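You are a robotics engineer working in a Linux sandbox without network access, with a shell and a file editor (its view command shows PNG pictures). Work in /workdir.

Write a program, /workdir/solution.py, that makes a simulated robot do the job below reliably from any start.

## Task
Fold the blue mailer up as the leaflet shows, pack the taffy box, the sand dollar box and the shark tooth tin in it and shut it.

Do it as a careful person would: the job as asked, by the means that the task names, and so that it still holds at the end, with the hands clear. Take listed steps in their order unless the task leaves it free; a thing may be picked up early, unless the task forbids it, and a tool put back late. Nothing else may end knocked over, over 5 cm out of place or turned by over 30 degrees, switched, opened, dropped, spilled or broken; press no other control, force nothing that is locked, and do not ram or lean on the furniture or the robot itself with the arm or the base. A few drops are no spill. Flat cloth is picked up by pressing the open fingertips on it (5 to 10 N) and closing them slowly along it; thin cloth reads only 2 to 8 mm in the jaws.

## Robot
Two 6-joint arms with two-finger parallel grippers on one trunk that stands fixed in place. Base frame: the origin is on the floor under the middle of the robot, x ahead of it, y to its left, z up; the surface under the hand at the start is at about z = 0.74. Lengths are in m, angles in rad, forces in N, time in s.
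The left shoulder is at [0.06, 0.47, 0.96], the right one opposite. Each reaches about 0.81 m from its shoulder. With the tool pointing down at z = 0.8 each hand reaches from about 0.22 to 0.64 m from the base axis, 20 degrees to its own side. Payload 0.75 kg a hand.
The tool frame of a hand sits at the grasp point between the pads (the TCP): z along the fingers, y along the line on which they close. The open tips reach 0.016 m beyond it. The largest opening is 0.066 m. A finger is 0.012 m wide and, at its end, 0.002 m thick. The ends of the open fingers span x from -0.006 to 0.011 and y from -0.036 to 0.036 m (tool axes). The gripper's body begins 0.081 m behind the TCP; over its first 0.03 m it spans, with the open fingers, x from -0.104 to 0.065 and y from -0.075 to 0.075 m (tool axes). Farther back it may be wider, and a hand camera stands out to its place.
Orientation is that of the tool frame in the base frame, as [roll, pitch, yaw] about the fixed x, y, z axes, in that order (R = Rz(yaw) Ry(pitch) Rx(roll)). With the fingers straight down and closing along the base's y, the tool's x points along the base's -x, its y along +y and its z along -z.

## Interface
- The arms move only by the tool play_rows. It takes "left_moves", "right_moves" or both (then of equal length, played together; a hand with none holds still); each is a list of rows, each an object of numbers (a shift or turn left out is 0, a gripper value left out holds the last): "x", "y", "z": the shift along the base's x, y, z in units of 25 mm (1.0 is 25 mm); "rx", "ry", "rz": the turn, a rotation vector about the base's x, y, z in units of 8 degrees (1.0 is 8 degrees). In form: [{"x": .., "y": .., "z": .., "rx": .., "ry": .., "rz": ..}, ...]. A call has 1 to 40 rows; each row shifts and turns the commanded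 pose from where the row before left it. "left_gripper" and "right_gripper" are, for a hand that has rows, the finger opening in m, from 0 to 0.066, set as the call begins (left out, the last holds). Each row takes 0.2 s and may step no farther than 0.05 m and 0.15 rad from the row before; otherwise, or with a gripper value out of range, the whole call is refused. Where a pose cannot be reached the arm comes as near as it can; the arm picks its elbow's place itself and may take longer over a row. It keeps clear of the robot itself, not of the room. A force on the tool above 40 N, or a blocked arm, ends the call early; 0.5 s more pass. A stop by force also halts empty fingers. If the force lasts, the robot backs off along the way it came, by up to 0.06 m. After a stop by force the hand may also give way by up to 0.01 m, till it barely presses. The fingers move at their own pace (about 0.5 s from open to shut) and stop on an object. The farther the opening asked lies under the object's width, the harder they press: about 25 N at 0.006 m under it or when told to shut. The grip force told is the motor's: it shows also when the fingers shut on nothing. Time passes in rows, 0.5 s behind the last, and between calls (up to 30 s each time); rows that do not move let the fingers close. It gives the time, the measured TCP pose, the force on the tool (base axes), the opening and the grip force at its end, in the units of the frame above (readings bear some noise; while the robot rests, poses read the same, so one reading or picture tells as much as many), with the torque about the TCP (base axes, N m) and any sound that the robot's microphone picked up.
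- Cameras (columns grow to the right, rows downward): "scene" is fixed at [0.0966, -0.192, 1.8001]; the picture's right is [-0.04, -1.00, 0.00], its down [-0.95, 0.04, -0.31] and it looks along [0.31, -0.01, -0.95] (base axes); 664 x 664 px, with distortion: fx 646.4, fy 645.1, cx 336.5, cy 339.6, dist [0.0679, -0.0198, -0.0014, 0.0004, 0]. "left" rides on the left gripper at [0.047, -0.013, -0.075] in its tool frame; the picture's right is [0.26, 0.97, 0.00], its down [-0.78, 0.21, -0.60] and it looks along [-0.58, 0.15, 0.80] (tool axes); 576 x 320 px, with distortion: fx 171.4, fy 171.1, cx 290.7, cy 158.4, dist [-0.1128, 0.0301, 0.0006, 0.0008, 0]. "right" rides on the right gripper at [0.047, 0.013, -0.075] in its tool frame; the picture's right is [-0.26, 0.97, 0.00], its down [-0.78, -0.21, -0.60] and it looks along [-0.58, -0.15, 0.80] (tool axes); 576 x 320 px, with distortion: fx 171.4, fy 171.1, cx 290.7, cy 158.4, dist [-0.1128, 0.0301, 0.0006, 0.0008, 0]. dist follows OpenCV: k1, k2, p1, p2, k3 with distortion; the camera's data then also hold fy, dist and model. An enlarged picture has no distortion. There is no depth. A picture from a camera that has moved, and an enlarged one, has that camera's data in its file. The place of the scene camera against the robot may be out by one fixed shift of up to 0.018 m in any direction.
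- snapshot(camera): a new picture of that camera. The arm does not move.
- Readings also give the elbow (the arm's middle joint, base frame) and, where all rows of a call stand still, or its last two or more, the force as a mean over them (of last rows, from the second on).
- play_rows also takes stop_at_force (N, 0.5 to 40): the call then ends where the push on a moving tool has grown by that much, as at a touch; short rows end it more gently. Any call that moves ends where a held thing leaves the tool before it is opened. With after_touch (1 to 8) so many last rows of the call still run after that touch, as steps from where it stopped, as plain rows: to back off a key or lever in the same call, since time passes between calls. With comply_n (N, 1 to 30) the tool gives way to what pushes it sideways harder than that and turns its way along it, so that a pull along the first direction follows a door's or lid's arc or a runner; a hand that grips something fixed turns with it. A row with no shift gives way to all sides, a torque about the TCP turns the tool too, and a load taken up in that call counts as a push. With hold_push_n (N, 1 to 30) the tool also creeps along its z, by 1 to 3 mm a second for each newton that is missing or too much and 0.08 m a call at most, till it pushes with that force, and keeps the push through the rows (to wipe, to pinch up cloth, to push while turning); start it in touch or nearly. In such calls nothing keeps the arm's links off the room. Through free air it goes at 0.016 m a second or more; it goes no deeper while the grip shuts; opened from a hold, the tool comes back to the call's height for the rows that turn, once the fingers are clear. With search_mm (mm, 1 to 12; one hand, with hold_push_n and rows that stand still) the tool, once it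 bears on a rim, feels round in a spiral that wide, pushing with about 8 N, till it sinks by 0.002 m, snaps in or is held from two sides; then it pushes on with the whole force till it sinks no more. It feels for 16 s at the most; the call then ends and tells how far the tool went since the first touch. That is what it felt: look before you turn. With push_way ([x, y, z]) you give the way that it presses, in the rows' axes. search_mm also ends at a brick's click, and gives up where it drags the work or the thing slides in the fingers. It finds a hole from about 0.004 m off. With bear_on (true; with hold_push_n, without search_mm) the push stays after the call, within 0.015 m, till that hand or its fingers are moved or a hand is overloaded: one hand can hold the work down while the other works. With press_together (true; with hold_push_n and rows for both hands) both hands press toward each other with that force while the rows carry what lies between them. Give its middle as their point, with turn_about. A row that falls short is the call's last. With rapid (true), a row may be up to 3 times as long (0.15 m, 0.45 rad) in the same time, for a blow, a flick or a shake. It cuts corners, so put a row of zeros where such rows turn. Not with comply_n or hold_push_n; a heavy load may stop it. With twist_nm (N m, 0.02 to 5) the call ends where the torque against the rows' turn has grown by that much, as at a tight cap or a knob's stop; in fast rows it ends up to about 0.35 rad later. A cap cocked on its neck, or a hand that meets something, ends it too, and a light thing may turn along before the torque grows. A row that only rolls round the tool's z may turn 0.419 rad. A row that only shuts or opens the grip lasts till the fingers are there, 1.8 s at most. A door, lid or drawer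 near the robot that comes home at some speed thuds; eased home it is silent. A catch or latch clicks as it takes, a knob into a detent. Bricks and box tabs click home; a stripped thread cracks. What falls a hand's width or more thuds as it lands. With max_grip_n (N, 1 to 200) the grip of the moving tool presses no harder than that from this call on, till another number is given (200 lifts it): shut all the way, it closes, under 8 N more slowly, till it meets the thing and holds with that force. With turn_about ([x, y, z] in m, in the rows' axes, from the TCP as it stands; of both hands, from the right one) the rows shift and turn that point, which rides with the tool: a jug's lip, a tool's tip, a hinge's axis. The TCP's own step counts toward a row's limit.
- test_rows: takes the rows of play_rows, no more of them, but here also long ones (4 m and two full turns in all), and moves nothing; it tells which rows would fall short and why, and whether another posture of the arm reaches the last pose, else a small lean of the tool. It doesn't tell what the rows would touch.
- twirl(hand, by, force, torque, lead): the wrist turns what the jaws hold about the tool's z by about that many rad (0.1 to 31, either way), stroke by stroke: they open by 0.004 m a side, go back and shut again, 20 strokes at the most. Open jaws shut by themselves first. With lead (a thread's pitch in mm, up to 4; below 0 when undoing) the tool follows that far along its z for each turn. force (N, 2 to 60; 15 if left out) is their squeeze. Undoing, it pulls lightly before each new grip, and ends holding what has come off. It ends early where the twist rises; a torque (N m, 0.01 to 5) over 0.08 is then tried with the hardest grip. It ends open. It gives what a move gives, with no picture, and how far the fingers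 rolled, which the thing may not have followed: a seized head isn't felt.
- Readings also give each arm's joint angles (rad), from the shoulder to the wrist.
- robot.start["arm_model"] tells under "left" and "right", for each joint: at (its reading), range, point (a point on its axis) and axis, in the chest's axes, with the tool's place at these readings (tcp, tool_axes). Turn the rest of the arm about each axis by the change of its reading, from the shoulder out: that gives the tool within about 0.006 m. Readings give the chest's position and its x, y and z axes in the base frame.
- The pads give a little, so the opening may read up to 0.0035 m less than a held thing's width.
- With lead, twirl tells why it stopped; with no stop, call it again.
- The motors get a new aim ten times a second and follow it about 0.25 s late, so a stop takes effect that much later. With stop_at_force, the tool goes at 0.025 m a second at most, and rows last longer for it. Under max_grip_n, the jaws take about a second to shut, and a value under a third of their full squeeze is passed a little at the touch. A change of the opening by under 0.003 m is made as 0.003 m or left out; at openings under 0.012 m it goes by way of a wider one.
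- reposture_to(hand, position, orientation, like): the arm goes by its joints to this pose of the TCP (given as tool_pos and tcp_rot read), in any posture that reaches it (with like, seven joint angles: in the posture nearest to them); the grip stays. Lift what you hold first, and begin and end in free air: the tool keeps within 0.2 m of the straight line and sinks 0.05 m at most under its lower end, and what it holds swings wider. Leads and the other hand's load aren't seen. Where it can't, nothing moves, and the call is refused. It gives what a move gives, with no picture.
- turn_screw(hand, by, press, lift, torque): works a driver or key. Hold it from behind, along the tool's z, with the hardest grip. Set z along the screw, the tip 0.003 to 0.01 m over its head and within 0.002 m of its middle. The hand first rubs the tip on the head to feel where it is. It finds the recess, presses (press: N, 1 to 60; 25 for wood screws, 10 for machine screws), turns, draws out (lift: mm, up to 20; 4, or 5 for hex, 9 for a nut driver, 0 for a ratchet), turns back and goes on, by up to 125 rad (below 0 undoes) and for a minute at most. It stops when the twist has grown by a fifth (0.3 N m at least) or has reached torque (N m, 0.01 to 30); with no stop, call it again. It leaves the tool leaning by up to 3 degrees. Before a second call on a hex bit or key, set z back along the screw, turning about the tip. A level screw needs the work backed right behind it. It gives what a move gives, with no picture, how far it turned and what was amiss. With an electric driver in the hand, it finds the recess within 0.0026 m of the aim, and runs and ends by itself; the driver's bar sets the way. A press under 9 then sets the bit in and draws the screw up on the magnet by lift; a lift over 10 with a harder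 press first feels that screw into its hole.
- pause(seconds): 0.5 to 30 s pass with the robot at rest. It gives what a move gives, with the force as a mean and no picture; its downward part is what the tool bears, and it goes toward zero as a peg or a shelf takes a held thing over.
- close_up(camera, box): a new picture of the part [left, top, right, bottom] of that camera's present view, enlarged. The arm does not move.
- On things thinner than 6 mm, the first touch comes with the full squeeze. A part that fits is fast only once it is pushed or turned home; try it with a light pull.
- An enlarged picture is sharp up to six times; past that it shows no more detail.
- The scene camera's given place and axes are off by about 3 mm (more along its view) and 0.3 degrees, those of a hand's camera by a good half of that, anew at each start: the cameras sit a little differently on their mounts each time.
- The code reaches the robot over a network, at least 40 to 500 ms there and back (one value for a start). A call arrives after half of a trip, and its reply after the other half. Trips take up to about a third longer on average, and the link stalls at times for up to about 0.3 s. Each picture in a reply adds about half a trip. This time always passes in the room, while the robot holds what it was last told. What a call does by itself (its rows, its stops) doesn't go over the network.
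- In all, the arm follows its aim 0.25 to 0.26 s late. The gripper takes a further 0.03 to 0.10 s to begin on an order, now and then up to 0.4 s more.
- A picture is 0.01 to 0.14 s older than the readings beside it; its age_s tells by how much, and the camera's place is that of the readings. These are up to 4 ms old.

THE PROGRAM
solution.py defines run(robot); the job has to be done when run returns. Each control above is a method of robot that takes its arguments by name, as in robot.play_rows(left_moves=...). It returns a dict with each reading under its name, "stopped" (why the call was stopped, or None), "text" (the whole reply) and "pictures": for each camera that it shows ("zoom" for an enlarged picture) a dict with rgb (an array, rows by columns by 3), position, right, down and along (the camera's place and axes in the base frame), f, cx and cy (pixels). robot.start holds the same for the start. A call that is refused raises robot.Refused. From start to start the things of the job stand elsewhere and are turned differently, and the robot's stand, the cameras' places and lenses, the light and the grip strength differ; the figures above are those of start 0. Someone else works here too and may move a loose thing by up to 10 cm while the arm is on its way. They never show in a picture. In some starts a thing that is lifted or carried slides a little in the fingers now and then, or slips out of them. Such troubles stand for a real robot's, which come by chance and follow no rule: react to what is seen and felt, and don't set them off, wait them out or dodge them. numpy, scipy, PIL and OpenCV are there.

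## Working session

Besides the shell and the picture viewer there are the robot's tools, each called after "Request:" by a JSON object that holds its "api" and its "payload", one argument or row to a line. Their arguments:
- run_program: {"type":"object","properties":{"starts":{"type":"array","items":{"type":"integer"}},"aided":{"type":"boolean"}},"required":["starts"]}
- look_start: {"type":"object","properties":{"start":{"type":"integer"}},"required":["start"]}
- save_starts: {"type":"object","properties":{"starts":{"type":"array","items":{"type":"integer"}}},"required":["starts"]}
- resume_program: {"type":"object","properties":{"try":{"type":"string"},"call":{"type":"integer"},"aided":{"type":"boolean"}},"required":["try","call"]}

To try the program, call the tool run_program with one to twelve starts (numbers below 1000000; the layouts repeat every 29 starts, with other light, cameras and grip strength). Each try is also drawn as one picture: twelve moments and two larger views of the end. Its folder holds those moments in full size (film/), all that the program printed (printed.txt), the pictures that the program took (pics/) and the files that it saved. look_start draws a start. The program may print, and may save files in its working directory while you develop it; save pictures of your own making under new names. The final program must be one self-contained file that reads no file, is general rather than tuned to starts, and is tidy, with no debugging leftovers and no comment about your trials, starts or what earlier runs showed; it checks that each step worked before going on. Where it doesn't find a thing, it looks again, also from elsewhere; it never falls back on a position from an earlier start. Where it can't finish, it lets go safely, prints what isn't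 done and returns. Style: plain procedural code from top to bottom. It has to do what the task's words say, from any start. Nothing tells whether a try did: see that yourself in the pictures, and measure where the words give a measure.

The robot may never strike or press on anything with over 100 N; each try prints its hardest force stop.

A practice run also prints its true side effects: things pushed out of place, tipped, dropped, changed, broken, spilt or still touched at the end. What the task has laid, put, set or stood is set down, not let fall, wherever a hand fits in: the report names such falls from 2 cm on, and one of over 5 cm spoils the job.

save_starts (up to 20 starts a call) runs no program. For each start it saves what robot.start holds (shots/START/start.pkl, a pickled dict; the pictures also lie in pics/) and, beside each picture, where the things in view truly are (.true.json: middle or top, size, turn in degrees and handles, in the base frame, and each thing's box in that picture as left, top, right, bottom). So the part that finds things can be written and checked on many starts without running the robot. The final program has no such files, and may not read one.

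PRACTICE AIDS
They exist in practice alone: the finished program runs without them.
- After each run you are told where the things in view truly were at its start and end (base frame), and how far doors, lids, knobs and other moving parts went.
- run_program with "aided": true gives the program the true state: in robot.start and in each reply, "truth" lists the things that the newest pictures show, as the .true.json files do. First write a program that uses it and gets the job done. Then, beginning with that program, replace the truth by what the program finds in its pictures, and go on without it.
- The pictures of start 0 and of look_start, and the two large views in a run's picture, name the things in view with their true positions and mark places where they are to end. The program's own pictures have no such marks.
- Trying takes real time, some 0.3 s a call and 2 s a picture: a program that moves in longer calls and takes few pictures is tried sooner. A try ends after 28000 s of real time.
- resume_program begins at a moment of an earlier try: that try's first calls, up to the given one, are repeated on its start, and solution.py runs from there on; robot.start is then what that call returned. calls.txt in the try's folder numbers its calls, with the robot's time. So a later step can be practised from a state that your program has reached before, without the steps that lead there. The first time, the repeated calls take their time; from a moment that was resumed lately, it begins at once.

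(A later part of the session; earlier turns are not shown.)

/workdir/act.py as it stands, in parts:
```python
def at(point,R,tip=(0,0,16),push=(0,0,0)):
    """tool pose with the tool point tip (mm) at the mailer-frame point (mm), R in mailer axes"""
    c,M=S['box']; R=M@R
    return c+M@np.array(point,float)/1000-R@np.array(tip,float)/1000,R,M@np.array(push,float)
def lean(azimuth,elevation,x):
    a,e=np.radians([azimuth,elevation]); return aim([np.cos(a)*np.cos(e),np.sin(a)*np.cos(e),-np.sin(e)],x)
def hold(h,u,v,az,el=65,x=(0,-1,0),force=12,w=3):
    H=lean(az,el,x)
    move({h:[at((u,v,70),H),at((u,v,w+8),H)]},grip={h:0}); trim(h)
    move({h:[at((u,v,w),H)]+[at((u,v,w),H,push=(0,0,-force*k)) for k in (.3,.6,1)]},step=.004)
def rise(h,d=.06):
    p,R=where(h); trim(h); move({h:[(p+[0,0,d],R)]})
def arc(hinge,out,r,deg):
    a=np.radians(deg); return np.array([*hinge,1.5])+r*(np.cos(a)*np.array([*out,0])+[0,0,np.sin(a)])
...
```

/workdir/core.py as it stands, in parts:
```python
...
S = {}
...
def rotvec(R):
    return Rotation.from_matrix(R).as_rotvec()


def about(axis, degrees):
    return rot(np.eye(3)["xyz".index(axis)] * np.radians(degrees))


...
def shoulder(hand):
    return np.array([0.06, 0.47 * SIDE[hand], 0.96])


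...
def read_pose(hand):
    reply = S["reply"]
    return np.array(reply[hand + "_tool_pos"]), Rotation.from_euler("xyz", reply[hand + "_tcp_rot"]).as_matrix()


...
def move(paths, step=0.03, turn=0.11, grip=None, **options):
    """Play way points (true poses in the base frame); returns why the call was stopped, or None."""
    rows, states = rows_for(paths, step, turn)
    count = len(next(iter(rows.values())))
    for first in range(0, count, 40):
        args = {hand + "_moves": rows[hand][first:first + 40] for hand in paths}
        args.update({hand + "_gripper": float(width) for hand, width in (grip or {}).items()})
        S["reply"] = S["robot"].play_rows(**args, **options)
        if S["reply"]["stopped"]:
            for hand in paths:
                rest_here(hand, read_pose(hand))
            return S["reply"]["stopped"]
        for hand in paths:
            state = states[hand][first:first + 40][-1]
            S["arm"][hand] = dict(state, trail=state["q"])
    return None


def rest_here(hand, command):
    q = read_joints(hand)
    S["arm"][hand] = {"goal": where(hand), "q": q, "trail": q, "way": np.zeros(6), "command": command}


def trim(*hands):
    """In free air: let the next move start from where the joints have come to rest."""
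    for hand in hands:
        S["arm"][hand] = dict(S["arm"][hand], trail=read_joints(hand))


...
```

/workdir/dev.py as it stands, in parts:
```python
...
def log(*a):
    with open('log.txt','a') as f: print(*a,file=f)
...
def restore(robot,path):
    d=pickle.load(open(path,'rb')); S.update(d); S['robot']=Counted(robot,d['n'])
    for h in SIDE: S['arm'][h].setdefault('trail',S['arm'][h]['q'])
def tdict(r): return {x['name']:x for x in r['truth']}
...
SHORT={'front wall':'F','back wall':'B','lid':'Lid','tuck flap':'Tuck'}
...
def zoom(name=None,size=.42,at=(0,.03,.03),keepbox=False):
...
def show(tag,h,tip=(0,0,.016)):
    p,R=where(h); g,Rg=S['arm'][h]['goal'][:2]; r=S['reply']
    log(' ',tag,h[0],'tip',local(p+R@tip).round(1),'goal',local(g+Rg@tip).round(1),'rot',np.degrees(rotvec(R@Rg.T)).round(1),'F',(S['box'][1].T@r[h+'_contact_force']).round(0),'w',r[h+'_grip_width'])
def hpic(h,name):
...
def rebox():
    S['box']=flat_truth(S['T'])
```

Request:
{"api": "resume_program", "payload": {
  "try": "runs/008_start219",
  "call": 43,
  "aided": true
}}

```text
start 219: the program ran to its end; ended at 79 s after 10 calls; force stops 0; side effects: shore mailer is still touched; picture: runs/013_start219/film.png
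truly, at the start (base frame, m): blue mailer middle [0.371, -0.011, 0.741], turned -85.0 degrees; taffy box middle [0.487, 0.23, 0.748], turned 107.0 degrees; blue mailer inside top [0.375, -0.011, 0.743], turned -85.0 degrees; sand dollar box middle [0.391, -0.309, 0.748], turned -140.0 degrees; shark tooth tin middle [0.523, -0.211, 0.748], turned 101.0 degrees; blue mailer left wall top middle [0.359, 0.138, 0.741], turned to -0.0 degrees (shut 90.0, open 0.0); blue mailer left outer wall middle [0.362, 0.106, 0.741], turned to -0.0 degrees (shut 90.0, open 0.0); blue mailer left back ear middle [0.441, 0.103, 0.741], turned to 0.0 degrees (shut 90.0, open 0.0); blue mailer left inner wall middle [0.356, 0.17, 0.741], turned to -0.0 degrees (shut 90.0, open 0.0); blue mailer left front ear middle [0.284, 0.089, 0.741], turned to -0.0 degrees (shut 90.0, open 0.0); blue mailer left lid wing middle [0.522, 0.1, 0.741], turned to 0.0 degrees (shut 90.0, open 0.0); blue mailer back wall middle [0.452, -0.004, 0.741], turned to -0.0 degrees (shut 90.0, open 0.0); blue mailer front wall middle [0.292, -0.018, 0.741], turned to 0.0 degrees (shut 90.0, open 0.0); blue mailer lid middle [0.53, 0.002, 0.741], turned to -0.0 degrees (shut 90.0, open 0.0); blue mailer right front ear middle [0.302, -0.125, 0.741], turned to -0.0 degrees (shut 90.0, open 0.0); blue mailer right wall top middle [0.384, -0.16, 0.741], turned to -0.0 degrees (shut 90.0, open 0.0)
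truly, at the end (base frame, m): blue mailer middle [0.372, -0.011, 0.741], turned -85.0 degrees; taffy box middle [0.487, 0.23, 0.748], turned 107.0 degrees; blue mailer inside top [0.376, -0.011, 0.743], turned -85.0 degrees; sand dollar box middle [0.391, -0.309, 0.748], turned -140.0 degrees; shark tooth tin middle [0.523, -0.211, 0.748], turned 101.0 degrees; blue mailer front wall middle [0.292, -0.018, 0.742], turned to 0.1 degrees (shut 90.0, open 0.0); blue mailer back wall middle [0.452, -0.004, 0.742], turned to 0.0 degrees (shut 90.0, open 0.0); blue mailer right front ear middle [0.302, -0.125, 0.742], turned to 0.0 degrees (shut 90.0, open 0.0); blue mailer left back ear middle [0.441, 0.103, 0.742], turned to 0.0 degrees (shut 90.0, open 0.0); blue mailer left outer wall middle [0.362, 0.106, 0.742], turned to 0.0 degrees (shut 90.0, open 0.0); blue mailer left wall top middle [0.359, 0.138, 0.742], turned to -0.0 degrees (shut 90.0, open 0.0); blue mailer left front ear middle [0.284, 0.089, 0.742], turned to 0.0 degrees (shut 90.0, open 0.0); blue mailer right outer wall middle [0.382, -0.128, 0.742], turned to 0.0 degrees (shut 90.0, open 0.0); blue mailer lid middle [0.531, 0.003, 0.742], turned to -0.0 degrees (shut 90.0, open 0.0); blue mailer left lid wing middle [0.522, 0.1, 0.742], turned to 0.0 degrees (shut 90.0, open 0.0); blue mailer left inner wall middle [0.356, 0.17, 0.742], turned to -0.0 degrees (shut 90.0, open 0.0)
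truly, parts that move: blue mailer left wall top turns from 90 (shut) to 0 (open) degrees: -0 at the start, -0 to -0 on the way, -0 at the end; blue mailer left outer wall turns from 90 (shut) to 0 (open) degrees: -0 at the start, -0 to -0 on the way, 0 at the end; blue mailer left back ear turns from 90 (shut) to 0 (open) degrees: 0 at the start, 0 to 0 on the way, 0 at the end; blue mailer left inner wall turns from 90 (shut) to 0 (open) degrees: -0 at the start, -0 to -0 on the way, -0 at the end; blue mailer left front ear turns from 90 (shut) to 0 (open) degrees: -0 at the start, -0 to -0 on the way, 0 at the end; blue mailer left lid wing turns from 90 (shut) to 0 (open) degrees: 0 at the start, 0 to 0 on the way, 0 at the end; blue mailer back wall turns from 90 (shut) to 0 (open) degrees: -0 at the start, -0 to -0 on the way, 0 at the end; blue mailer front wall turns from 90 (shut) to 0 (open) degrees: 0 at the start, 0 to 0.1 on the way, 0.1 at the end
```

```bash
cd /workdir && ./V 2 600
```

```text
None box d(-0 -0 1) yaw 0 tilt 0 
  pry r tip [ 35.4 -85.1  38.7] goal [ 30.  -92.5  41.5] rot [-0.3 -0.2 -0.6] F [ 1. -1. -8.] w 0.0659
clock: 76.1
left_tool_pos: [0.3977, 0.0247, 0.7544]
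left_tcp_rot: [-2.754, -0.127, 3.108]
left_contact_force: [3.7, -4.3, 19.5]
left_wrist_torque: [-0.15, 0.32, -0.03]
left_grip_width: 0.0
left_finger_force: 25.9
left_joint angles: [0.794, 0.883, 0.0, 1.276, 0.49, 0.857, 0.483]
left_elbow: [0.2489, 0.2782, 1.1041]
right_tool_pos: [0.3173, -0.0425, 0.8005]
right_tcp_rot: [3.015, -0.028, 1.598]
right_contact_force: [-1.2, -0.8, -7.6]
right_wrist_torque: [0.25, -0.16, 0.07]
right_grip_width: 0.0659
right_finger_force: 0.0
right_joint angles: [1.068, 0.653, 0.0, 1.496, -0.122, 0.908, 2.683]
right_elbow: [0.1712, -0.269, 1.1621]
right joints allow a turn about the tool's z of: [0.349, -5.76]
chest position: [-0.0001, -0.0002, 0.96]
chest axes: [[1.0, 0.0, 0.0003], [0.0, 1.0, 0.0001], [-0.0003, -0.0001, 1.0]]
pry box d(0 1 1) yaw 0 tilt 0 
None box d(0 1 1) yaw 0 tilt 0 
  push r tip [  29.4 -121.6   11.8] goal [ 30.  -51.5  51.5] rot [-0.1  4.2 -0.4] F [-3.  1.  4.] w 0.0659
clock: 78.9
left_tool_pos: [0.3976, 0.0248, 0.7544]
left_tcp_rot: [-2.754, -0.127, 3.108]
left_contact_force: [3.0, -4.3, 20.3]
left_wrist_torque: [-0.12, 0.32, -0.02]
left_grip_width: 0.0
left_finger_force: 25.9
left_joint angles: [0.794, 0.883, 0.0, 1.276, 0.49, 0.857, 0.483]
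left_elbow: [0.2489, 0.2782, 1.1041]
right_tool_pos: [0.2731, -0.0379, 0.7801]
right_tcp_rot: [2.845, -0.059, 1.615]
right_contact_force: [0.3, 2.8, 4.3]
right_wrist_torque: [-0.29, 0.1, -0.1]
right_grip_width: 0.0659
right_finger_force: 0.1
right_joint angles: [1.215, 0.616, 0.0, 1.682, -0.391, 0.709, 3.032]
right_elbow: [0.137, -0.2621, 1.1701]
right hand out of reach, approached as far as the arm can: row 3 (row 3: the arm would meet the robot's body; short by 0.007 m and 0.07 rad)
right joints allow a turn about the tool's z of: [0.0, 0.0]
chest position: [-0.0001, -0.0002, 0.96]
chest axes: [[1.0, 0.0, 0.0002], [0.0, 1.0, 0.0001], [-0.0002, -0.0001, 1.0]]
['stopped', 'text', 'clock', 'left_tool_pos', 'left_tcp_rot', 'left_contact_force', 'left_wrist_torque', 'left_grip_width', 'left_finger_force', 'left_joint angles', 'left_elbow', 'right_tool_pos', 'right_tcp_rot', 'right_contact_force', 'right_wrist_torque', 'right_grip_width', 'right_finger_force', 'right_joint angles', 'right_elbow', 'right hand out of reach, approached as far as the arm can', "right joints allow a turn about the tool's z of", 'chest position', 'chest axes', 'truth', 'pictures']
held box d(0 1 1) yaw 0 tilt 0 
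```

```bash
cd /workdir
python3 - <<'EOF'
import re
s=open('/workdir/core.py').read()
s=s.replace('''        if S["reply"]["stopped"]:
            for hand in paths:
                rest_here(hand, read_pose(hand))
            return S["reply"]["stopped"]
''','''        trouble = S["reply"]["stopped"] or next((key for key in S["reply"] if "out of reach" in key), None)
        if trouble:
            for hand in paths:
                rest_here(hand, read_pose(hand))
            return trouble
''')
open('/workdir/core.py','w').write(s)
s=open('/workdir/dev.py').read()
s=s.replace('''            return r
        return g''','''            for q in r:
                if 'out of reach' in q: log('  SHORT call',s.n,q[:5],r[q])
            return r
        return g''')
s+='''
def angles(r=None):
    T=tdict(r or S['reply']); A={SHORT[n[12:]]:t['now'] for n,t in T.items() if 'now' in t and n[12:] in SHORT}
    return ' '.join('%s=%.0f'%(k,v) for k,v in sorted(A.items()) if abs(v)>.5)
'''
s=s.replace("""'w',r[h+'_grip_width'])""","""'w',r[h+'_grip_width'],angles())""")
open('/workdir/dev.py','w').write(s)
EOF
cat > e6.py <<'EOF'
def run(robot):
    restore(robot,'/workdir/runs/008_start219/ck_cal.pkl')
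    h='right'
    hold('left',-50,10,-30,force=15); zoom(None); rebox()
    hg=(40,-51.5); out=(0,-1); at0=(.04,-.1,.01); r=58
    L=lean(90,82,(1,0,0)); o=np.array([*out,0.]); up=np.array([0,0,1.])
    tip=(0,-34*np.sign(L[:,1]@-o),16); e=np.array([*hg,0])+r*o; tp=np.array(tip)/1000
    for N,D in ((5,3),(9,3)):
        move({h:[at(e+8*o+[0,0,50],L,tip),at(e+8*o+[0,0,6],L,tip)]},grip={h:.066}); trim(h); show('pre',h,tp)
        move({h:[at(e+6*o,L,tip,-up),at(e+6*o,L,tip,-D*up)]}); show('down',h,tp)
        move({h:[at(e,L,tip,-D*up),at(e,L,tip,-D*up-N*o),at(e,L,tip,-D*up-N*o)]},step=.003); show('edge',h,tp); zoom('edge',.08,at0)
        for b in (0,4,8,12,20,30):
            a=np.radians(b); move({h:[at(arc(hg,out,r,b)-1.5*up,L,tip,-N*np.cos(a)*o+(2-N*np.sin(a))*up)]}); show('up%d'%b,h,tp)
            if b in(4,12): zoom('up',.08,at0)
        rise(h,.02)
EOF
./mk core.py dev.py see.py act.py e6.py
```

```text
(no output)
```

Request:
{"api": "resume_program", "payload": {
  "try": "runs/008_start219",
  "call": 43,
  "aided": true
}}

```text
start 219: the program ran to its end; ended at 92 s after 29 calls; force stops 0; side effects: shore mailer is still touched; picture: runs/014_start219/film.png
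truly, at the start (base frame, m): blue mailer middle [0.371, -0.011, 0.741], turned -85.0 degrees; taffy box middle [0.487, 0.23, 0.748], turned 107.0 degrees; blue mailer inside top [0.375, -0.011, 0.743], turned -85.0 degrees; sand dollar box middle [0.391, -0.309, 0.748], turned -140.0 degrees; shark tooth tin middle [0.523, -0.211, 0.748], turned 101.0 degrees; blue mailer left wall top middle [0.359, 0.138, 0.741], turned to -0.0 degrees (shut 90.0, open 0.0); blue mailer left outer wall middle [0.362, 0.106, 0.741], turned to -0.0 degrees (shut 90.0, open 0.0); blue mailer left back ear middle [0.441, 0.103, 0.741], turned to 0.0 degrees (shut 90.0, open 0.0); blue mailer left inner wall middle [0.356, 0.17, 0.741], turned to -0.0 degrees (shut 90.0, open 0.0); blue mailer left front ear middle [0.284, 0.089, 0.741], turned to -0.0 degrees (shut 90.0, open 0.0); blue mailer left lid wing middle [0.522, 0.1, 0.741], turned to 0.0 degrees (shut 90.0, open 0.0); blue mailer back wall middle [0.452, -0.004, 0.741], turned to -0.0 degrees (shut 90.0, open 0.0); blue mailer front wall middle [0.292, -0.018, 0.741], turned to 0.0 degrees (shut 90.0, open 0.0); blue mailer lid middle [0.53, 0.002, 0.741], turned to -0.0 degrees (shut 90.0, open 0.0); blue mailer right front ear middle [0.302, -0.125, 0.741], turned to -0.0 degrees (shut 90.0, open 0.0); blue mailer right wall top middle [0.384, -0.16, 0.741], turned to -0.0 degrees (shut 90.0, open 0.0)
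truly, at the end (base frame, m): blue mailer middle [0.378, -0.009, 0.741], turned -81.0 degrees; taffy box middle [0.487, 0.23, 0.748], turned 107.0 degrees; blue mailer inside top [0.382, -0.009, 0.743], turned -81.0 degrees; sand dollar box middle [0.391, -0.309, 0.748], turned -140.0 degrees; shark tooth tin middle [0.523, -0.211, 0.748], turned 101.0 degrees; blue mailer left outer wall middle [0.36, 0.107, 0.742], turned to 0.0 degrees (shut 90.0, open 0.0); blue mailer front wall middle [0.298, -0.021, 0.741], turned to 0.0 degrees (shut 90.0, open 0.0); blue mailer left back ear middle [0.44, 0.109, 0.742], turned to 0.0 degrees (shut 90.0, open 0.0); blue mailer right front ear middle [0.315, -0.127, 0.742], turned to 0.0 degrees (shut 90.0, open 0.0); blue mailer back wall middle [0.457, 0.003, 0.742], turned to 0.0 degrees (shut 90.0, open 0.0); blue mailer left wall top middle [0.355, 0.139, 0.742], turned to -0.0 degrees (shut 90.0, open 0.0); blue mailer left front ear middle [0.284, 0.085, 0.742], turned to 0.0 degrees (shut 90.0, open 0.0); blue mailer right outer wall middle [0.395, -0.126, 0.742], turned to 0.1 degrees (shut 90.0, open 0.0); blue mailer left inner wall middle [0.351, 0.17, 0.742], turned to -0.0 degrees (shut 90.0, open 0.0); blue mailer right wall top middle [0.4, -0.158, 0.742], turned to 0.0 degrees (shut 90.0, open 0.0); blue mailer left lid wing middle [0.521, 0.111, 0.742], turned to 0.0 degrees (shut 90.0, open 0.0)
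truly, parts that move: blue mailer left wall top turns from 90 (shut) to 0 (open) degrees: -0 at the start, -0 to -0 on the way, -0 at the end; blue mailer left outer wall turns from 90 (shut) to 0 (open) degrees: -0 at the start, -0 to -0 on the way, 0 at the end; blue mailer left back ear turns from 90 (shut) to 0 (open) degrees: 0 at the start, 0 to 0 on the way, 0 at the end; blue mailer left inner wall turns from 90 (shut) to 0 (open) degrees: -0 at the start, -0 to -0 on the way, -0 at the end; blue mailer left front ear turns from 90 (shut) to 0 (open) degrees: -0 at the start, -0 to -0 on the way, 0 at the end; blue mailer left lid wing turns from 90 (shut) to 0 (open) degrees: 0 at the start, 0 to 0 on the way, 0 at the end; blue mailer back wall turns from 90 (shut) to 0 (open) degrees: -0 at the start, -0 to -0 on the way, 0 at the end; blue mailer front wall turns from 90 (shut) to 0 (open) degrees: 0 at the start, 0 to 5.5 on the way, 0 at the end
```

```bash
cd /workdir && ./V 3 400
```

```text
None box d(-0 -0 1) yaw 0 tilt 0 
  pre r tip [  37.8 -116.4    7.5] goal [  40.  -117.5    6. ] rot [ 0.1 -0.2  0.1] F [ 3. -2.  4.] w 0.0659 
  down r tip [  39.  -117.2   -1.2] goal [  40.  -115.5    0. ] rot [-0.   0.   0.1] F [-2.  0. 10.] w 0.0659 
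  edge r tip [  41.9 -107.4   -1.3] goal [  40.  -109.5    0. ] rot [-0.3 -0.3  0.4] F [ 7. -8.  5.] w 0.0659 
edge box d(0 2 1) yaw 1 tilt 0 
  up0 r tip [  42.1 -107.    -1. ] goal [  40.  -109.5    0. ] rot [-0.4 -0.4  0.7] F [ 1. -5. -6.] w 0.0659 
  up4 r tip [  42.2 -106.8    1.6] goal [  40.  -109.4    4. ] rot [-0.5 -0.4  0.6] F [-0. -4. -9.] w 0.0659 F=2
up box d(0 2 1) yaw 1 tilt 0 F=2
  up8 r tip [  42.5 -106.8    4.8] goal [  40.  -108.9    8.1] rot [-0.6 -0.3  0.6] F [ -1.  -4. -10.] w 0.0659 F=6
  up12 r tip [  41.6 -101.8   11.5] goal [  40.  -108.2   12.1] rot [ 0.1 -0.6  0.1] F [-1. -1. -7.] w 0.0659 
up box d(0 2 1) yaw 1 tilt 0 
  up20 r tip [ 43.4 -94.1  20.7] goal [  40.  -106.    19.8] rot [ 0.5 -1.  -0.6] F [ 0. -0. -8.] w 0.0659 
  up30 r tip [ 44.2 -91.6  28.5] goal [  40.  -101.7   29. ] rot [ 0.  -0.6 -0.4] F [-0.  1. -8.] w 0.0659 
  pre r tip [  38.9 -119.3    6.1] goal [  40.  -117.5    6. ] rot [-0.1 -0.   0.1] F [-2.  2.  3.] w 0.0659 
  down r tip [  40.5 -118.2   -1.3] goal [  40.  -115.5    0. ] rot [-0.2  0.1  0.4] F [-3.  0. 12.] w 0.0659 
  edge r tip [ 44.3 -94.4   2.4] goal [  40.  -109.5    0. ] rot [ 0.1 -1.2 -0.1] F [ 4. -3.  1.] w 0.0659 
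edge box d(-1 7 1) yaw 4 tilt 0 
  up0 r tip [ 46.4 -84.3   4.9] goal [  40.  -109.5    0. ] rot [ 0.6 -1.9 -1.2] F [-1.  0. -6.] w 0.0659 
  up4 r tip [ 45.3 -84.1   8.6] goal [  40.  -109.4    4. ] rot [ 0.9 -1.9 -1. ] F [-3.  3. -8.] w 0.0659 
up box d(-1 7 1) yaw 4 tilt 0 
  up8 r tip [ 45.2 -84.4  12.4] goal [  40.  -108.9    8.1] rot [ 0.9 -1.9 -1. ] F [-3.  2. -8.] w 0.0659 
  up12 r tip [ 45.1 -84.5  15.2] goal [  40.  -108.2   12.1] rot [ 0.9 -1.8 -1. ] F [-3.  2. -7.] w 0.0659 
up box d(-1 7 1) yaw 4 tilt 0 
  up20 r tip [ 47.3 -85.3  21.7] goal [  40.  -106.    19.8] rot [ 0.2 -1.2 -1. ] F [ 1. -0. -7.] w 0.0659 
  up30 r tip [ 49.2 -83.6  27.6] goal [  40.  -101.7   29. ] rot [ 0.1 -1.1 -1.2] F [-0.  0. -8.] w 0.0659 
```

View /workdir/m0.png

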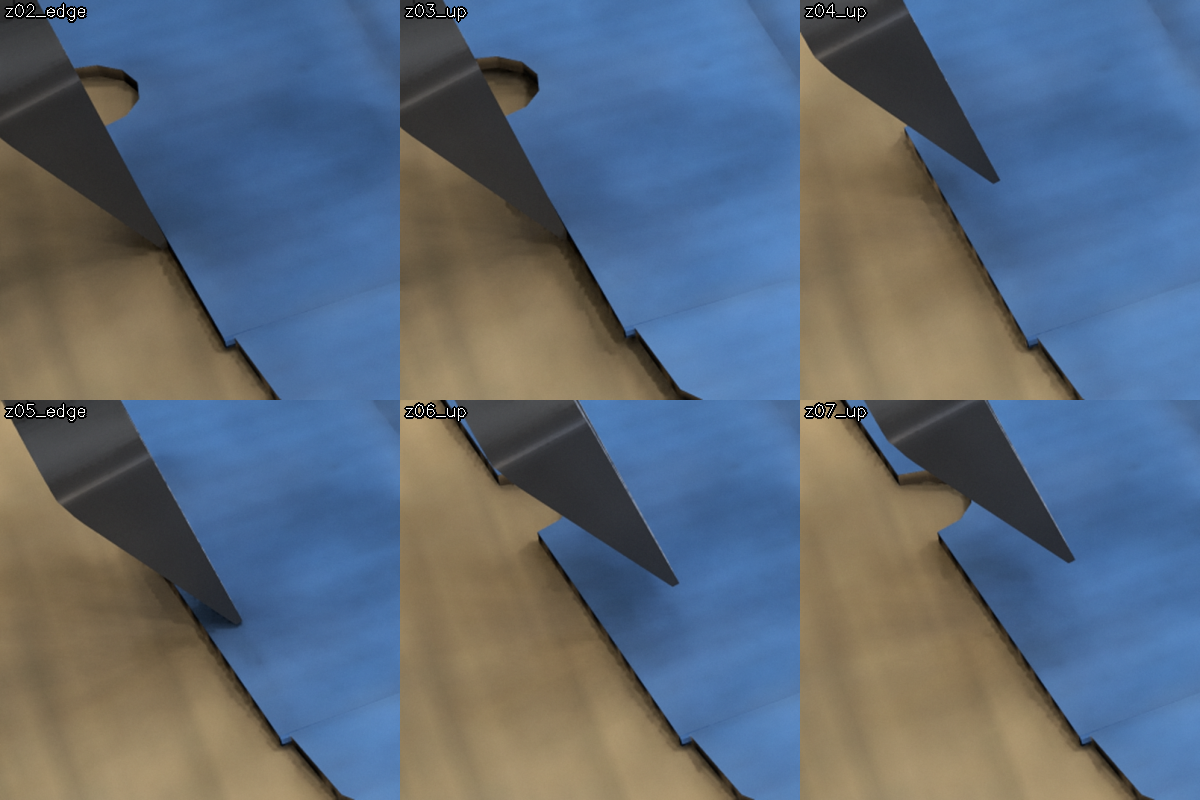

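```bash
cd /workdir && sed -i "s/return ' '.join('%s=%.0f'%(k,v) for k,v in sorted(A.items()) if abs(v)>.5)/return ' '.join(('%s=%.0f' if abs(v)>10 else '%s=%.1f')%(k,v) for k,v in sorted(A.items()) if abs(v)>.25)/" dev.py && cat > e6.py <<'EOF'
def run(robot):
    restore(robot,'/workdir/runs/008_start219/ck_cal.pkl')
    h='right'
    hold('left',30,20,-45,force=22); zoom(None); rebox()
    hg=(40,-51.5); out=(0,-1); at0=(.04,-.1,.01); r=58
    o=np.array([*out,0.]); up=np.array([0,0,1.])
    for el,N,D in ((76,5,8),(76,7,15),(82,5,15)):
        L=lean(90,el,(1,0,0)); tip=(0,-34*np.sign(L[:,1]@-o),16); e=np.array([*hg,0])+r*o; tp=np.array(tip)/1000
        log('TRY',el,N,D)
        move({h:[at(e+8*o+[0,0,30],L,tip),at(e+5*o+[0,0,6],L,tip)]},grip={h:.066}); trim(h); show('pre',h,tp)
        move({h:[at(e+3*o,L,tip,-up),at(e+3*o,L,tip,-3*up)]}); show('down',h,tp)
        move({h:[at(e,L,tip,-3*up),at(e,L,tip,-3*up-3*o),at(e,L,tip,-3*up-3*o)]},step=.003); show('edge',h,tp)
        move({h:[at(e,L,tip,-D*up-N*o)]},step=.003); show('press',h,tp)
        for k in range(2): S['reply']=S['robot'].pause(seconds=2); show('wait',h,tp)
        zoom('edge',.05,at0); rebox()
        for b in (0,4,8,14,22):
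            a=np.radians(b); move({h:[at(arc(hg,out,r,b)-2.5*up,L,tip,-N*np.cos(a)*o+(2-N*np.sin(a))*up)]}); show('up%d'%b,h,tp)
        rise(h,.02); zoom(None); rebox()
EOF
./mk core.py dev.py see.py act.py e6.py
```

```text
(no output)
```

Request:
{"api": "resume_program", "payload": {
  "try": "runs/008_start219",
  "call": 43,
  "aided": true
}}

```text
start 219: the program ran to its end; ended at 118 s after 45 calls; force stops 0; side effects: shore mailer is still touched; picture: runs/015_start219/film.png
truly, at the start (base frame, m): blue mailer middle [0.371, -0.011, 0.741], turned -85.0 degrees; taffy box middle [0.487, 0.23, 0.748], turned 107.0 degrees; blue mailer inside top [0.375, -0.011, 0.743], turned -85.0 degrees; sand dollar box middle [0.391, -0.309, 0.748], turned -140.0 degrees; shark tooth tin middle [0.523, -0.211, 0.748], turned 101.0 degrees; blue mailer left wall top middle [0.359, 0.138, 0.741], turned to -0.0 degrees (shut 90.0, open 0.0); blue mailer left outer wall middle [0.362, 0.106, 0.741], turned to -0.0 degrees (shut 90.0, open 0.0); blue mailer left back ear middle [0.441, 0.103, 0.741], turned to 0.0 degrees (shut 90.0, open 0.0); blue mailer left inner wall middle [0.356, 0.17, 0.741], turned to -0.0 degrees (shut 90.0, open 0.0); blue mailer left front ear middle [0.284, 0.089, 0.741], turned to -0.0 degrees (shut 90.0, open 0.0); blue mailer left lid wing middle [0.522, 0.1, 0.741], turned to 0.0 degrees (shut 90.0, open 0.0); blue mailer back wall middle [0.452, -0.004, 0.741], turned to -0.0 degrees (shut 90.0, open 0.0); blue mailer front wall middle [0.292, -0.018, 0.741], turned to 0.0 degrees (shut 90.0, open 0.0); blue mailer lid middle [0.53, 0.002, 0.741], turned to -0.0 degrees (shut 90.0, open 0.0);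 blue mailer right front ear middle [0.302, -0.125, 0.741], turned to -0.0 degrees (shut 90.0, open 0.0); blue mailer right wall top middle [0.384, -0.16, 0.741], turned to -0.0 degrees (shut 90.0, open 0.0)
truly, at the end (base frame, m): blue mailer middle [0.372, -0.011, 0.741], turned -85.0 degrees; taffy box middle [0.487, 0.23, 0.748], turned 107.0 degrees; blue mailer inside top [0.376, -0.01, 0.743], turned -85.0 degrees; sand dollar box middle [0.391, -0.309, 0.748], turned -140.0 degrees; shark tooth tin middle [0.523, -0.211, 0.748], turned 101.0 degrees; blue mailer back wall middle [0.452, -0.004, 0.742], turned to 0.0 degrees (shut 90.0, open 0.0); blue mailer front wall middle [0.292, -0.017, 0.741], turned to -0.0 degrees (shut 90.0, open 0.0); blue mailer right front ear middle [0.302, -0.124, 0.742], turned to 0.0 degrees (shut 90.0, open 0.0); blue mailer right outer wall middle [0.382, -0.128, 0.742], turned to 0.0 degrees (shut 90.0, open 0.0); blue mailer right back ear middle [0.459, -0.111, 0.742], turned to 0.0 degrees (shut 90.0, open 0.0); blue mailer right wall top middle [0.384, -0.16, 0.742], turned to -0.0 degrees (shut 90.0, open 0.0); blue mailer lid middle [0.531, 0.003, 0.742], turned to -0.0 degrees (shut 90.0, open 0.0); blue mailer left back ear middle [0.442, 0.103, 0.742], turned to 0.0 degrees (shut 90.0, open 0.0); blue mailer left outer wall middle [0.362, 0.107, 0.742], turned to 0.0 degrees (shut 90.0, open 0.0); blue mailer right lid wing middle [0.539, -0.095, 0.742], turned to 0.0 degrees (shut 90.0, open 0.0); blue mailer right inner wall middle [0.387, -0.191, 0.742], turned to -0.0 degrees (shut 90.0, open 0.0)
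truly, parts that move: blue mailer left wall top turns from 90 (shut) to 0 (open) degrees: -0 at the start, -0 to -0 on the way, -0 at the end; blue mailer left outer wall turns from 90 (shut) to 0 (open) degrees: -0 at the start, -0 to -0 on the way, 0 at the end; blue mailer left back ear turns from 90 (shut) to 0 (open) degrees: 0 at the start, 0 to 0 on the way, 0 at the end; blue mailer left inner wall turns from 90 (shut) to 0 (open) degrees: -0 at the start, -0 to -0 on the way, -0 at the end; blue mailer left front ear turns from 90 (shut) to 0 (open) degrees: -0 at the start, -0 to -0 on the way, 0 at the end; blue mailer left lid wing turns from 90 (shut) to 0 (open) degrees: 0 at the start, 0 to 0 on the way, 0 at the end; blue mailer back wall turns from 90 (shut) to 0 (open) degrees: -0 at the start, -0 to -0 on the way, 0 at the end; blue mailer front wall turns from 90 (shut) to 0 (open) degrees: 0 at the start, 0 to 10 on the way, -0 at the end
```

```bash
cd /workdir && ./V 3 400
```

```text
None box d(-0 -0 1) yaw 0 tilt 0 
TRY 76 5 8
  pre r tip [  39.2 -115.4    5.2] goal [  40.  -114.5    6. ] rot [ 0.  -0.3  0.3] F [ 8. -5.  4.] w 0.0659 
  down r tip [  39.8 -114.    -1. ] goal [  40.  -112.5    0. ] rot [-0.2  0.1  0.3] F [ 6. -6.  9.] w 0.0659 
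  edge r tip [  39.5 -112.1   -1.2] goal [  40.  -109.5    0. ] rot [-0.3 -0.   1. ] F [ 9. -9.  7.] w 0.0659 
  press r tip [  39.6 -110.9   -1.1] goal [  40.  -109.5    0. ] rot [-0.2 -0.   0.7] F [-1. -4. 14.] w 0.0659 
  wait r tip [  39.7 -111.    -1.1] goal [  40.  -109.5    0. ] rot [-0.2 -0.   0.7] F [-2. -4. 15.] w 0.0659 
  wait r tip [  39.7 -111.    -1.1] goal [  40.  -109.5    0. ] rot [-0.2 -0.   0.7] F [-2. -5. 14.] w 0.0659 
edge box d(-0 -0 1) yaw 0 tilt 0 
  up0 r tip [  39.8 -108.9   -0. ] goal [  40.  -109.5   -1. ] rot [-0.1 -0.2  1.1] F [-0. -6. -4.] w 0.0659 F=0.6
  up4 r tip [  39.5 -108.8    1.8] goal [  40.  -109.4    3. ] rot [-0.2 -0.1  0.6] F [ -1.  -6. -10.] w 0.0659 F=2.5
  up8 r tip [  39.4 -108.5    4.7] goal [  40.  -108.9    7.1] rot [-0.2 -0.1  0.3] F [ -0.  -4. -10.] w 0.0659 F=5.3
  up14 r tip [ 43.7 -94.9  14.9] goal [  40.  -107.8   13. ] rot [ 0.3 -0.6 -0.8] F [ 0.  1. -8.] w 0.0659 F=0.5
  up22 r tip [ 43.5 -94.2  21.7] goal [  40.  -105.3   20.7] rot [ 0.2 -0.7 -0.3] F [-1.  1. -7.] w 0.0659 F=0.5
None box d(0 1 1) yaw 0 tilt 0 
TRY 76 7 15
  pre r tip [  39.3 -117.2    6.3] goal [  40.  -114.5    6. ] rot [-0.1 -0.   0.1] F [-2.  1.  5.] w 0.0659 F=0.5
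  down r tip [  41.2 -116.    -1.1] goal [  40.  -112.5    0. ] rot [-0.5  0.2  0.6] F [12. -8. 10.] w 0.0659 F=0.5
  edge r tip [  40.7 -109.4   -1.2] goal [  40.  -109.5    0. ] rot [-0.3  0.2  0.6] F [ 9. -8.  6.] w 0.0659 F=0.5
  press r tip [  40.7 -109.7   -1.5] goal [  40.  -109.5    0. ] rot [-0.2 -0.1  0.2] F [-2. -4. 18.] w 0.0658 F=0.4
  wait r tip [  40.7 -109.6   -1.4] goal [  40.  -109.5    0. ] rot [-0.1  0.1  0.2] F [-1. -5. 18.] w 0.0659 F=0.4
  wait r tip [  40.8 -109.5   -1.4] goal [  40.  -109.5    0. ] rot [-0.1  0.1  0.2] F [-0. -6. 18.] w 0.0659 F=0.4
edge box d(0 0 1) yaw 0 tilt 0 
  up0 r tip [  41.3 -108.7   -1. ] goal [  40.  -109.5   -1. ] rot [-0.2 -0.1  0.4] F [ 5. -8. -6.] w 0.0659 F=0.6
  up4 r tip [  41.5 -108.7    0.6] goal [  40.  -109.4    3. ] rot [-0.5 -0.1  0.3] F [ 0. -6. -9.] w 0.0659 F=1.9
  up8 r tip [  41.6 -108.7    3.7] goal [  40.  -108.9    7.1] rot [-0.5 -0.2  0.3] F [ -2.  -5. -10.] w 0.0659 F=5.2
  up14 r tip [  41.5 -108.1    8.7] goal [  40.  -107.8   13. ] rot [-0.6 -0.3  0.5] F [ -0.  -6. -11.] w 0.0659 F=10.0
  up22 r tip [ 46.5 -89.1  21.9] goal [  40.  -105.3   20.7] rot [ 0.2 -0.8 -1.4] F [ 1.  1. -8.] w 0.0659 
None box d(0 0 1) yaw 0 tilt 0 
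TRY 82 5 15
  pre r tip [  39.3 -115.3    6.1] goal [  40.  -114.5    6. ] rot [ 0.2 -0.   0.1] F [ 6. -4.  4.] w 0.0659 
  down r tip [  40.3 -113.7   -1.1] goal [  40.  -112.5    0. ] rot [0.1 0.1 0.2] F [10. -6.  8.] w 0.0659 
  edge r tip [  41.1 -109.6   -1.4] goal [  40.  -109.5    0. ] rot [-0.4  0.   0.6] F [ 9. -7.  5.] w 0.0659 
  press r tip [  41.  -109.6   -1.5] goal [  40.  -109.5    0. ] rot [-0.2  0.   0.4] F [-5. -2. 19.] w 0.0659 
  wait r tip [  41.  -109.5   -1.6] goal [  40.  -109.5    0. ] rot [-0.2  0.   0.3] F [-8. -0. 20.] w 0.0659 
  wait r tip [  41.  -109.6   -1.5] goal [  40.  -109.5    0. ] rot [-0.2  0.1  0.2] F [-7. -0. 21.] w 0.0659 
edge box d(0 0 1) yaw 0 tilt 0 
  up0 r tip [  41.4 -108.9   -1. ] goal [  40.  -109.5   -1. ] rot [-0.2 -0.1  0.6] F [ 3. -6. -6.] w 0.0659 
  up4 r tip [  41.3 -109.1    0.4] goal [  40.  -109.4    3. ] rot [-0.3 -0.1  0.7] F [  0.  -6. -10.] w 0.0659 F=1.5
  up8 r tip [  41.2 -108.7    3.7] goal [  40.  -108.9    7.1] rot [-0.2 -0.1  0.7] F [ -0.  -4. -10.] w 0.0659 F=4.8
  up14 r tip [  41.  -108.5    9.2] goal [  40.  -107.8   13. ] rot [-0.1 -0.2  0.6] F [ -3.  -4. -10.] w 0.0659 F=9.3
  up22 r tip [ 43.7 -94.2  20.9] goal [  40.  -105.3   20.7] rot [ 0.5 -0.8 -0.5] F [-0. -0. -8.] w 0.0659 
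None box d(0 0 1) yaw 0 tilt 0 
```

```bash
cd /workdir && cat > e6.py <<'EOF'
def run(robot):
    restore(robot,'/workdir/runs/008_start219/ck_cal.pkl')
    h='right'
    hold('left',30,20,-45,force=25); zoom(None); rebox()
    hg=(40,-51.5); out=(0,-1); at0=(.04,-.06,.02); r=58
    o=np.array([*out,0.]); up=np.array([0,0,1.])
    el=80
    L=lean(90,el,(1,0,0)); tip=(0,-34*np.sign(L[:,1]@-o),16); e=np.array([*hg,0])+r*o; tp=np.array(tip)/1000
    move({h:[at(e+8*o+[0,0,30],L,tip),at(e+5*o+[0,0,6],L,tip)]},grip={h:.066}); trim(h); show('pre',h,tp)
    move({h:[at(e+3*o,L,tip,-up),at(e+3*o,L,tip,-3*up)]}); show('down',h,tp)
    move({h:[at(e,L,tip,-3*up),at(e,L,tip,-3*up-5*o),at(e,L,tip,-3*up-7*o)]},step=.003); show('edge',h,tp)
    for b,N,F in ((0,8,1),(4,10,2),(8,12,3),(12,13,4),(16,13,4),(22,13,4),(30,12,4),(40,10,4)):
        a=np.radians(b); rad=np.cos(a)*o+np.sin(a)*up; tan=-np.sin(a)*o+np.cos(a)*up
        move({h:[at(arc(hg,out,r,b)-2.5*up,L,tip,-N*rad+F*tan)]}); show('up%d'%b,h,tp)
    zoom('up',.2,at0)
    for b,rr in ((50,54),(60,52),(75,50),(90,50),(110,50),(130,50),(150,50),(165,50),(175,50)):
        move({h:[at(arc(hg,out,rr,b),L,tip)]},step=.01); show('arc%d'%b,h,tp)
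        if b in (90,165): zoom('arc',.3,at0)
    move({h:[at(arc(hg,out,50,b),L,tip) for b in (150,130,110,90,70,50)]},step=.01); show('back',h,tp); zoom('back',.3,at0)
EOF
./mk core.py dev.py see.py act.py e6.py
```

```text
(no output)
```

Request:
{"api": "resume_program", "payload": {
  "try": "runs/008_start219",
  "call": 43,
  "aided": true
}}

```text
start 219: the program ran to its end; ended at 92 s after 28 calls; force stops 0; side effects: shore mailer is still touched; picture: runs/016_start219/film.png
truly, at the start (base frame, m): blue mailer middle [0.371, -0.011, 0.741], turned -85.0 degrees; taffy box middle [0.487, 0.23, 0.748], turned 107.0 degrees; blue mailer inside top [0.375, -0.011, 0.743], turned -85.0 degrees; sand dollar box middle [0.391, -0.309, 0.748], turned -140.0 degrees; shark tooth tin middle [0.523, -0.211, 0.748], turned 101.0 degrees; blue mailer left wall top middle [0.359, 0.138, 0.741], turned to -0.0 degrees (shut 90.0, open 0.0); blue mailer left outer wall middle [0.362, 0.106, 0.741], turned to -0.0 degrees (shut 90.0, open 0.0); blue mailer left back ear middle [0.441, 0.103, 0.741], turned to 0.0 degrees (shut 90.0, open 0.0); blue mailer left inner wall middle [0.356, 0.17, 0.741], turned to -0.0 degrees (shut 90.0, open 0.0); blue mailer left front ear middle [0.284, 0.089, 0.741], turned to -0.0 degrees (shut 90.0, open 0.0); blue mailer left lid wing middle [0.522, 0.1, 0.741], turned to 0.0 degrees (shut 90.0, open 0.0); blue mailer back wall middle [0.452, -0.004, 0.741], turned to -0.0 degrees (shut 90.0, open 0.0); blue mailer front wall middle [0.292, -0.018, 0.741], turned to 0.0 degrees (shut 90.0, open 0.0); blue mailer lid middle [0.53, 0.002, 0.741], turned to -0.0 degrees (shut 90.0, open 0.0); blue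 mailer right front ear middle [0.302, -0.125, 0.741], turned to -0.0 degrees (shut 90.0, open 0.0); blue mailer right wall top middle [0.384, -0.16, 0.741], turned to -0.0 degrees (shut 90.0, open 0.0)
truly, at the end (base frame, m): blue mailer middle [0.373, -0.01, 0.741], turned -85.0 degrees; taffy box middle [0.487, 0.23, 0.748], turned 107.0 degrees; blue mailer inside top [0.377, -0.009, 0.743], turned -85.0 degrees; sand dollar box middle [0.391, -0.309, 0.748], turned -140.0 degrees; shark tooth tin middle [0.523, -0.211, 0.748], turned 101.0 degrees; blue mailer back wall middle [0.453, -0.003, 0.742], turned to 0.0 degrees (shut 90.0, open 0.0); blue mailer front wall middle [0.293, -0.017, 0.745], turned to 6.1 degrees (shut 90.0, open 0.0); blue mailer right outer wall middle [0.383, -0.127, 0.742], turned to 0.1 degrees (shut 90.0, open 0.0); blue mailer right back ear middle [0.461, -0.11, 0.742], turned to 0.0 degrees (shut 90.0, open 0.0); blue mailer right front ear middle [0.303, -0.124, 0.744], turned to 0.0 degrees (shut 90.0, open 0.0); blue mailer right wall top middle [0.386, -0.159, 0.742], turned to 0.0 degrees (shut 90.0, open 0.0); blue mailer lid middle [0.532, 0.004, 0.742], turned to -0.0 degrees (shut 90.0, open 0.0); blue mailer left back ear middle [0.442, 0.104, 0.742], turned to 0.0 degrees (shut 90.0, open 0.0); blue mailer left outer wall middle [0.363, 0.107, 0.742], turned to 0.1 degrees (shut 90.0, open 0.0); blue mailer right lid wing middle [0.54, -0.094, 0.742], turned to 0.0 degrees (shut 90.0, open 0.0); blue mailer right inner wall middle [0.388, -0.19, 0.742], turned to -0.0 degrees (shut 90.0, open 0.0)
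truly, parts that move: blue mailer left wall top turns from 90 (shut) to 0 (open) degrees: -0 at the start, -0 to -0 on the way, -0 at the end; blue mailer left outer wall turns from 90 (shut) to 0 (open) degrees: -0 at the start, -0 to 0.1 on the way, 0.1 at the end; blue mailer left back ear turns from 90 (shut) to 0 (open) degrees: 0 at the start, 0 to 0 on the way, 0 at the end; blue mailer left inner wall turns from 90 (shut) to 0 (open) degrees: -0 at the start, -0 to -0 on the way, -0 at the end; blue mailer left front ear turns from 90 (shut) to 0 (open) degrees: -0 at the start, -0 to -0 on the way, 0 at the end; blue mailer left lid wing turns from 90 (shut) to 0 (open) degrees: 0 at the start, 0 to 0 on the way, 0 at the end; blue mailer back wall turns from 90 (shut) to 0 (open) degrees: -0 at the start, -0 to -0 on the way, 0 at the end; blue mailer front wall turns from 90 (shut) to 0 (open) degrees: 0 at the start, 0 to 24.8 on the way, 6.1 at the end
```

```bash
cd /workdir && ./V 2 500
```

```text
None box d(-0 -0 1) yaw 0 tilt 0 
  pre r tip [  38.8 -115.3    5.4] goal [  40.  -114.5    6. ] rot [-0.3  0.1  0.2] F [ 9. -5.  4.] w 0.0659 
  down r tip [  39.9 -114.    -1.1] goal [  40.  -112.5    0. ] rot [-0.3  0.2  0.3] F [-2. -1. 10.] w 0.0659 
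  edge r tip [  41. -109.   -1.] goal [  40.  -109.5    0. ] rot [-0.4 -0.1  0.4] F [  5. -10.   4.] w 0.0659 
  up0 r tip [  40.9 -108.5   -1. ] goal [  40.  -109.5   -1. ] rot [-0.4 -0.4  0.9] F [  8. -11.  -5.] w 0.0659 
  up4 r tip [  40.9 -108.3    0.3] goal [  40.  -109.4    3. ] rot [-0.4 -0.4  0.5] F [  0. -10. -10.] w 0.0659 F=1.2
  up8 r tip [  40.8 -107.4    4.1] goal [  40.  -108.9    7.1] rot [-0.6 -0.6  1. ] F [-2. -9. -8.] w 0.0659 F=5.0
  up12 r tip [  40.6 -107.     7.8] goal [  40.  -108.2   11.1] rot [-0.4 -0.7  1.3] F [ -0. -12. -10.] w 0.0659 F=8.5
  up16 r tip [  40.8 -106.4   10.9] goal [  40.  -107.3   15. ] rot [-0.8 -0.7  1.1] F [  0. -12. -10.] w 0.0659 F=12
  up22 r tip [  40.8 -105.    16.2] goal [  40.  -105.3   20.7] rot [-0.6 -0.9  1.2] F [ -2. -10. -10.] w 0.0659 F=17
  up30 r tip [  40.6 -102.4   23.3] goal [  40.  -101.7   28. ] rot [-0.7 -0.7  0.8] F [ -0. -11.  -8.] w 0.0659 F=25
  up40 r tip [ 53.3 -69.4  35.5] goal [ 40.  -95.9  36.3] rot [-0.1 -1.5 -1.9] F [ 1. -0. -6.] w 0.0659 F=6.1
up box d(-1 2 1) yaw 0 tilt 0 F=6
  arc50 r tip [ 40.3 -87.   41.1] goal [ 40.  -86.2  42.9] rot [-0.2  0.   0.2] F [-0.  0. -8.] w 0.0659 F=6.1
  arc60 r tip [ 39.9 -77.8  46.3] goal [ 40.  -77.5  46.5] rot [-0.1  0.2 -0.1] F [10. -7.  2.] w 0.0659 F=6.1
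  arc75 r tip [ 40.5 -65.4  48.6] goal [ 40.  -64.4  49.8] rot [-0.   0.3 -0.1] F [10. -7.  2.] w 0.0659 F=6.1
  arc90 r tip [ 39.6 -54.3  50.1] goal [ 40.  -51.5  51.5] rot [0.1 0.3 0. ] F [10. -8.  1.] w 0.0659 F=6.1
arc box d(-1 2 1) yaw 0 tilt 0 F=6
  SHORT call 64 right row 1 (row 1: the arm would meet the other arm; short by 0.009 m and 0.0 rad)
  arc110 r tip [ 39.4 -54.2  50.2] goal [ 39.4 -54.2  50.2] rot [0. 0. 0.] F [10. -7.  2.] w 0.0659 F=6.1
  SHORT call 65 right row 1 (row 1: the arm would meet the other arm; short by 0.013 m and 0.017 rad)
  arc130 r tip [ 39.3 -54.1  50.2] goal [ 39.3 -54.1  50.2] rot [0. 0. 0.] F [ 9. -7.  2.] w 0.0659 F=6.1
  SHORT call 66 right row 1 (row 1: the arm would meet the other arm; short by 0.013 m and 0.017 rad)
  arc150 r tip [ 39.2 -54.1  50.3] goal [ 39.2 -54.1  50.3] rot [0. 0. 0.] F [ 9. -8.  2.] w 0.0659 F=6.1
  SHORT call 67 right row 1 (row 1: the arm would meet the other arm; short by 0.012 m and 0.017 rad)
  arc165 r tip [ 39.2 -54.1  50.3] goal [ 39.2 -54.1  50.3] rot [0. 0. 0.] F [ 9. -7.  1.] w 0.0659 F=6.1
arc box d(-1 2 1) yaw 0 tilt 0 F=6
  SHORT call 69 right row 1 (row 1: the arm would meet the other arm; short by 0.012 m and 0.017 rad)
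  arc175 r tip [ 39.1 -54.   50.3] goal [ 39.1 -54.   50.3] rot [0. 0. 0.] F [ 9. -7.  0.] w 0.0658 F=6.1
  SHORT call 70 right row 1 (row 1: the arm would meet the other arm; short by 0.012 m and 0.017 rad)
  back r tip [ 39.  -54.   50.3] goal [ 39.  -54.   50.3] rot [0. 0. 0.] F [ 9. -7.  1.] w 0.0658 F=6.1
back box d(-1 2 1) yaw 0 tilt 0 F=6
```

View /workdir/m0.png

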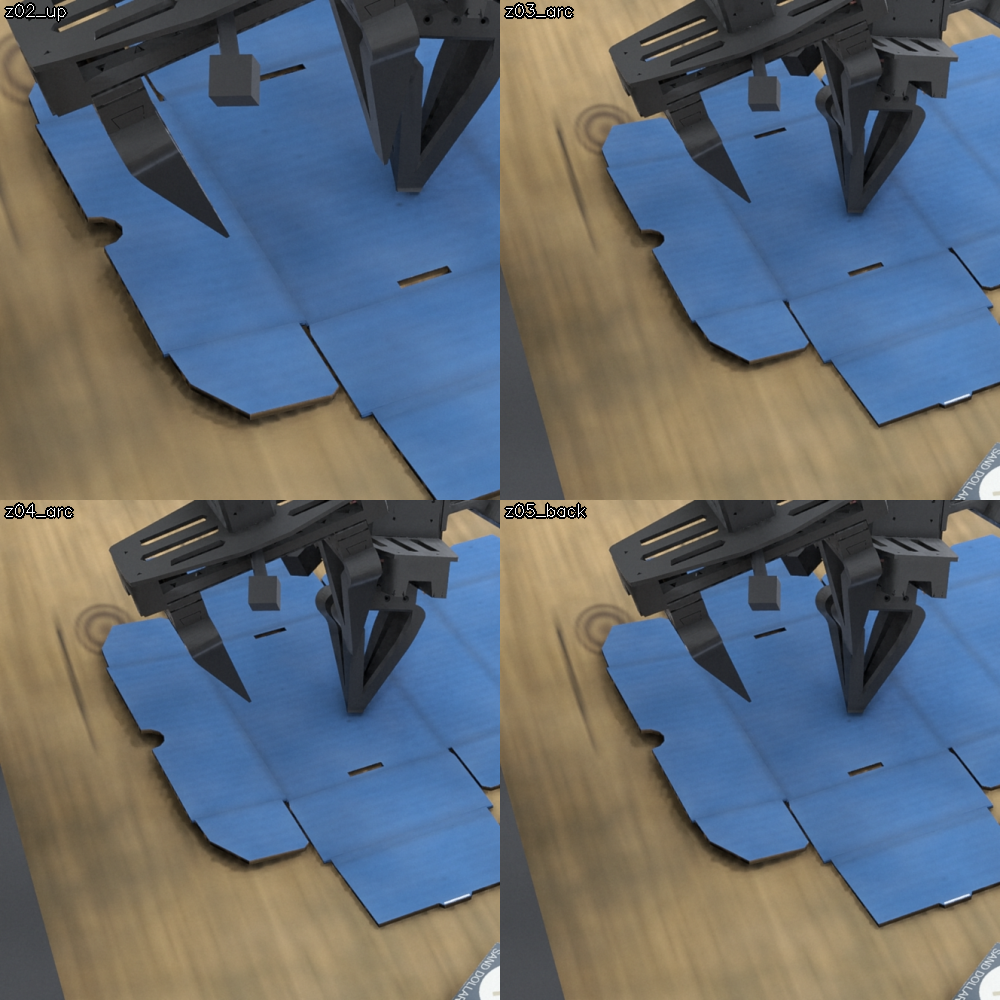

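```bash
cd /workdir
cat > e6.py <<'EOF'
def run(robot):
    restore(robot,'/workdir/runs/008_start219/ck_cal.pkl')
    h='left'; zoom(None)
    R=lean(90,90,(0,-1,0))
    move({h:[at((0,30,50),R),at((0,30,10),R)]},grip={h:.066}); trim(h)
    for F,yaw,d in ((4,-15,(0,0)),(8,-30,(10,10)),(4,-50,(-10,20))):
        P=[at((0,30,2),R,push=(0,0,-F))]*2
        move({h:P}); show('on',h)
        y0=np.degrees(rotvec(S['box'][1])[2]); p0,R0,f=P[0]
        move({h:[(p0+np.array([*d,0])/1000*t,about('z',(-85+yaw-y0)*t)@R0,f) for t in np.linspace(0,1,6)[1:]]},step=.01,turn=.06); show('dragged',h)
        rise(h,.02); zoom('drag',.7); rebox(); log(S['box'][0],np.degrees(rotvec(S['box'][1])[2]))
        move({h:[at((0,30,10),R)]}); trim(h)
EOF
./mk core.py dev.py see.py act.py e6.py
```

```text
(no output)
```

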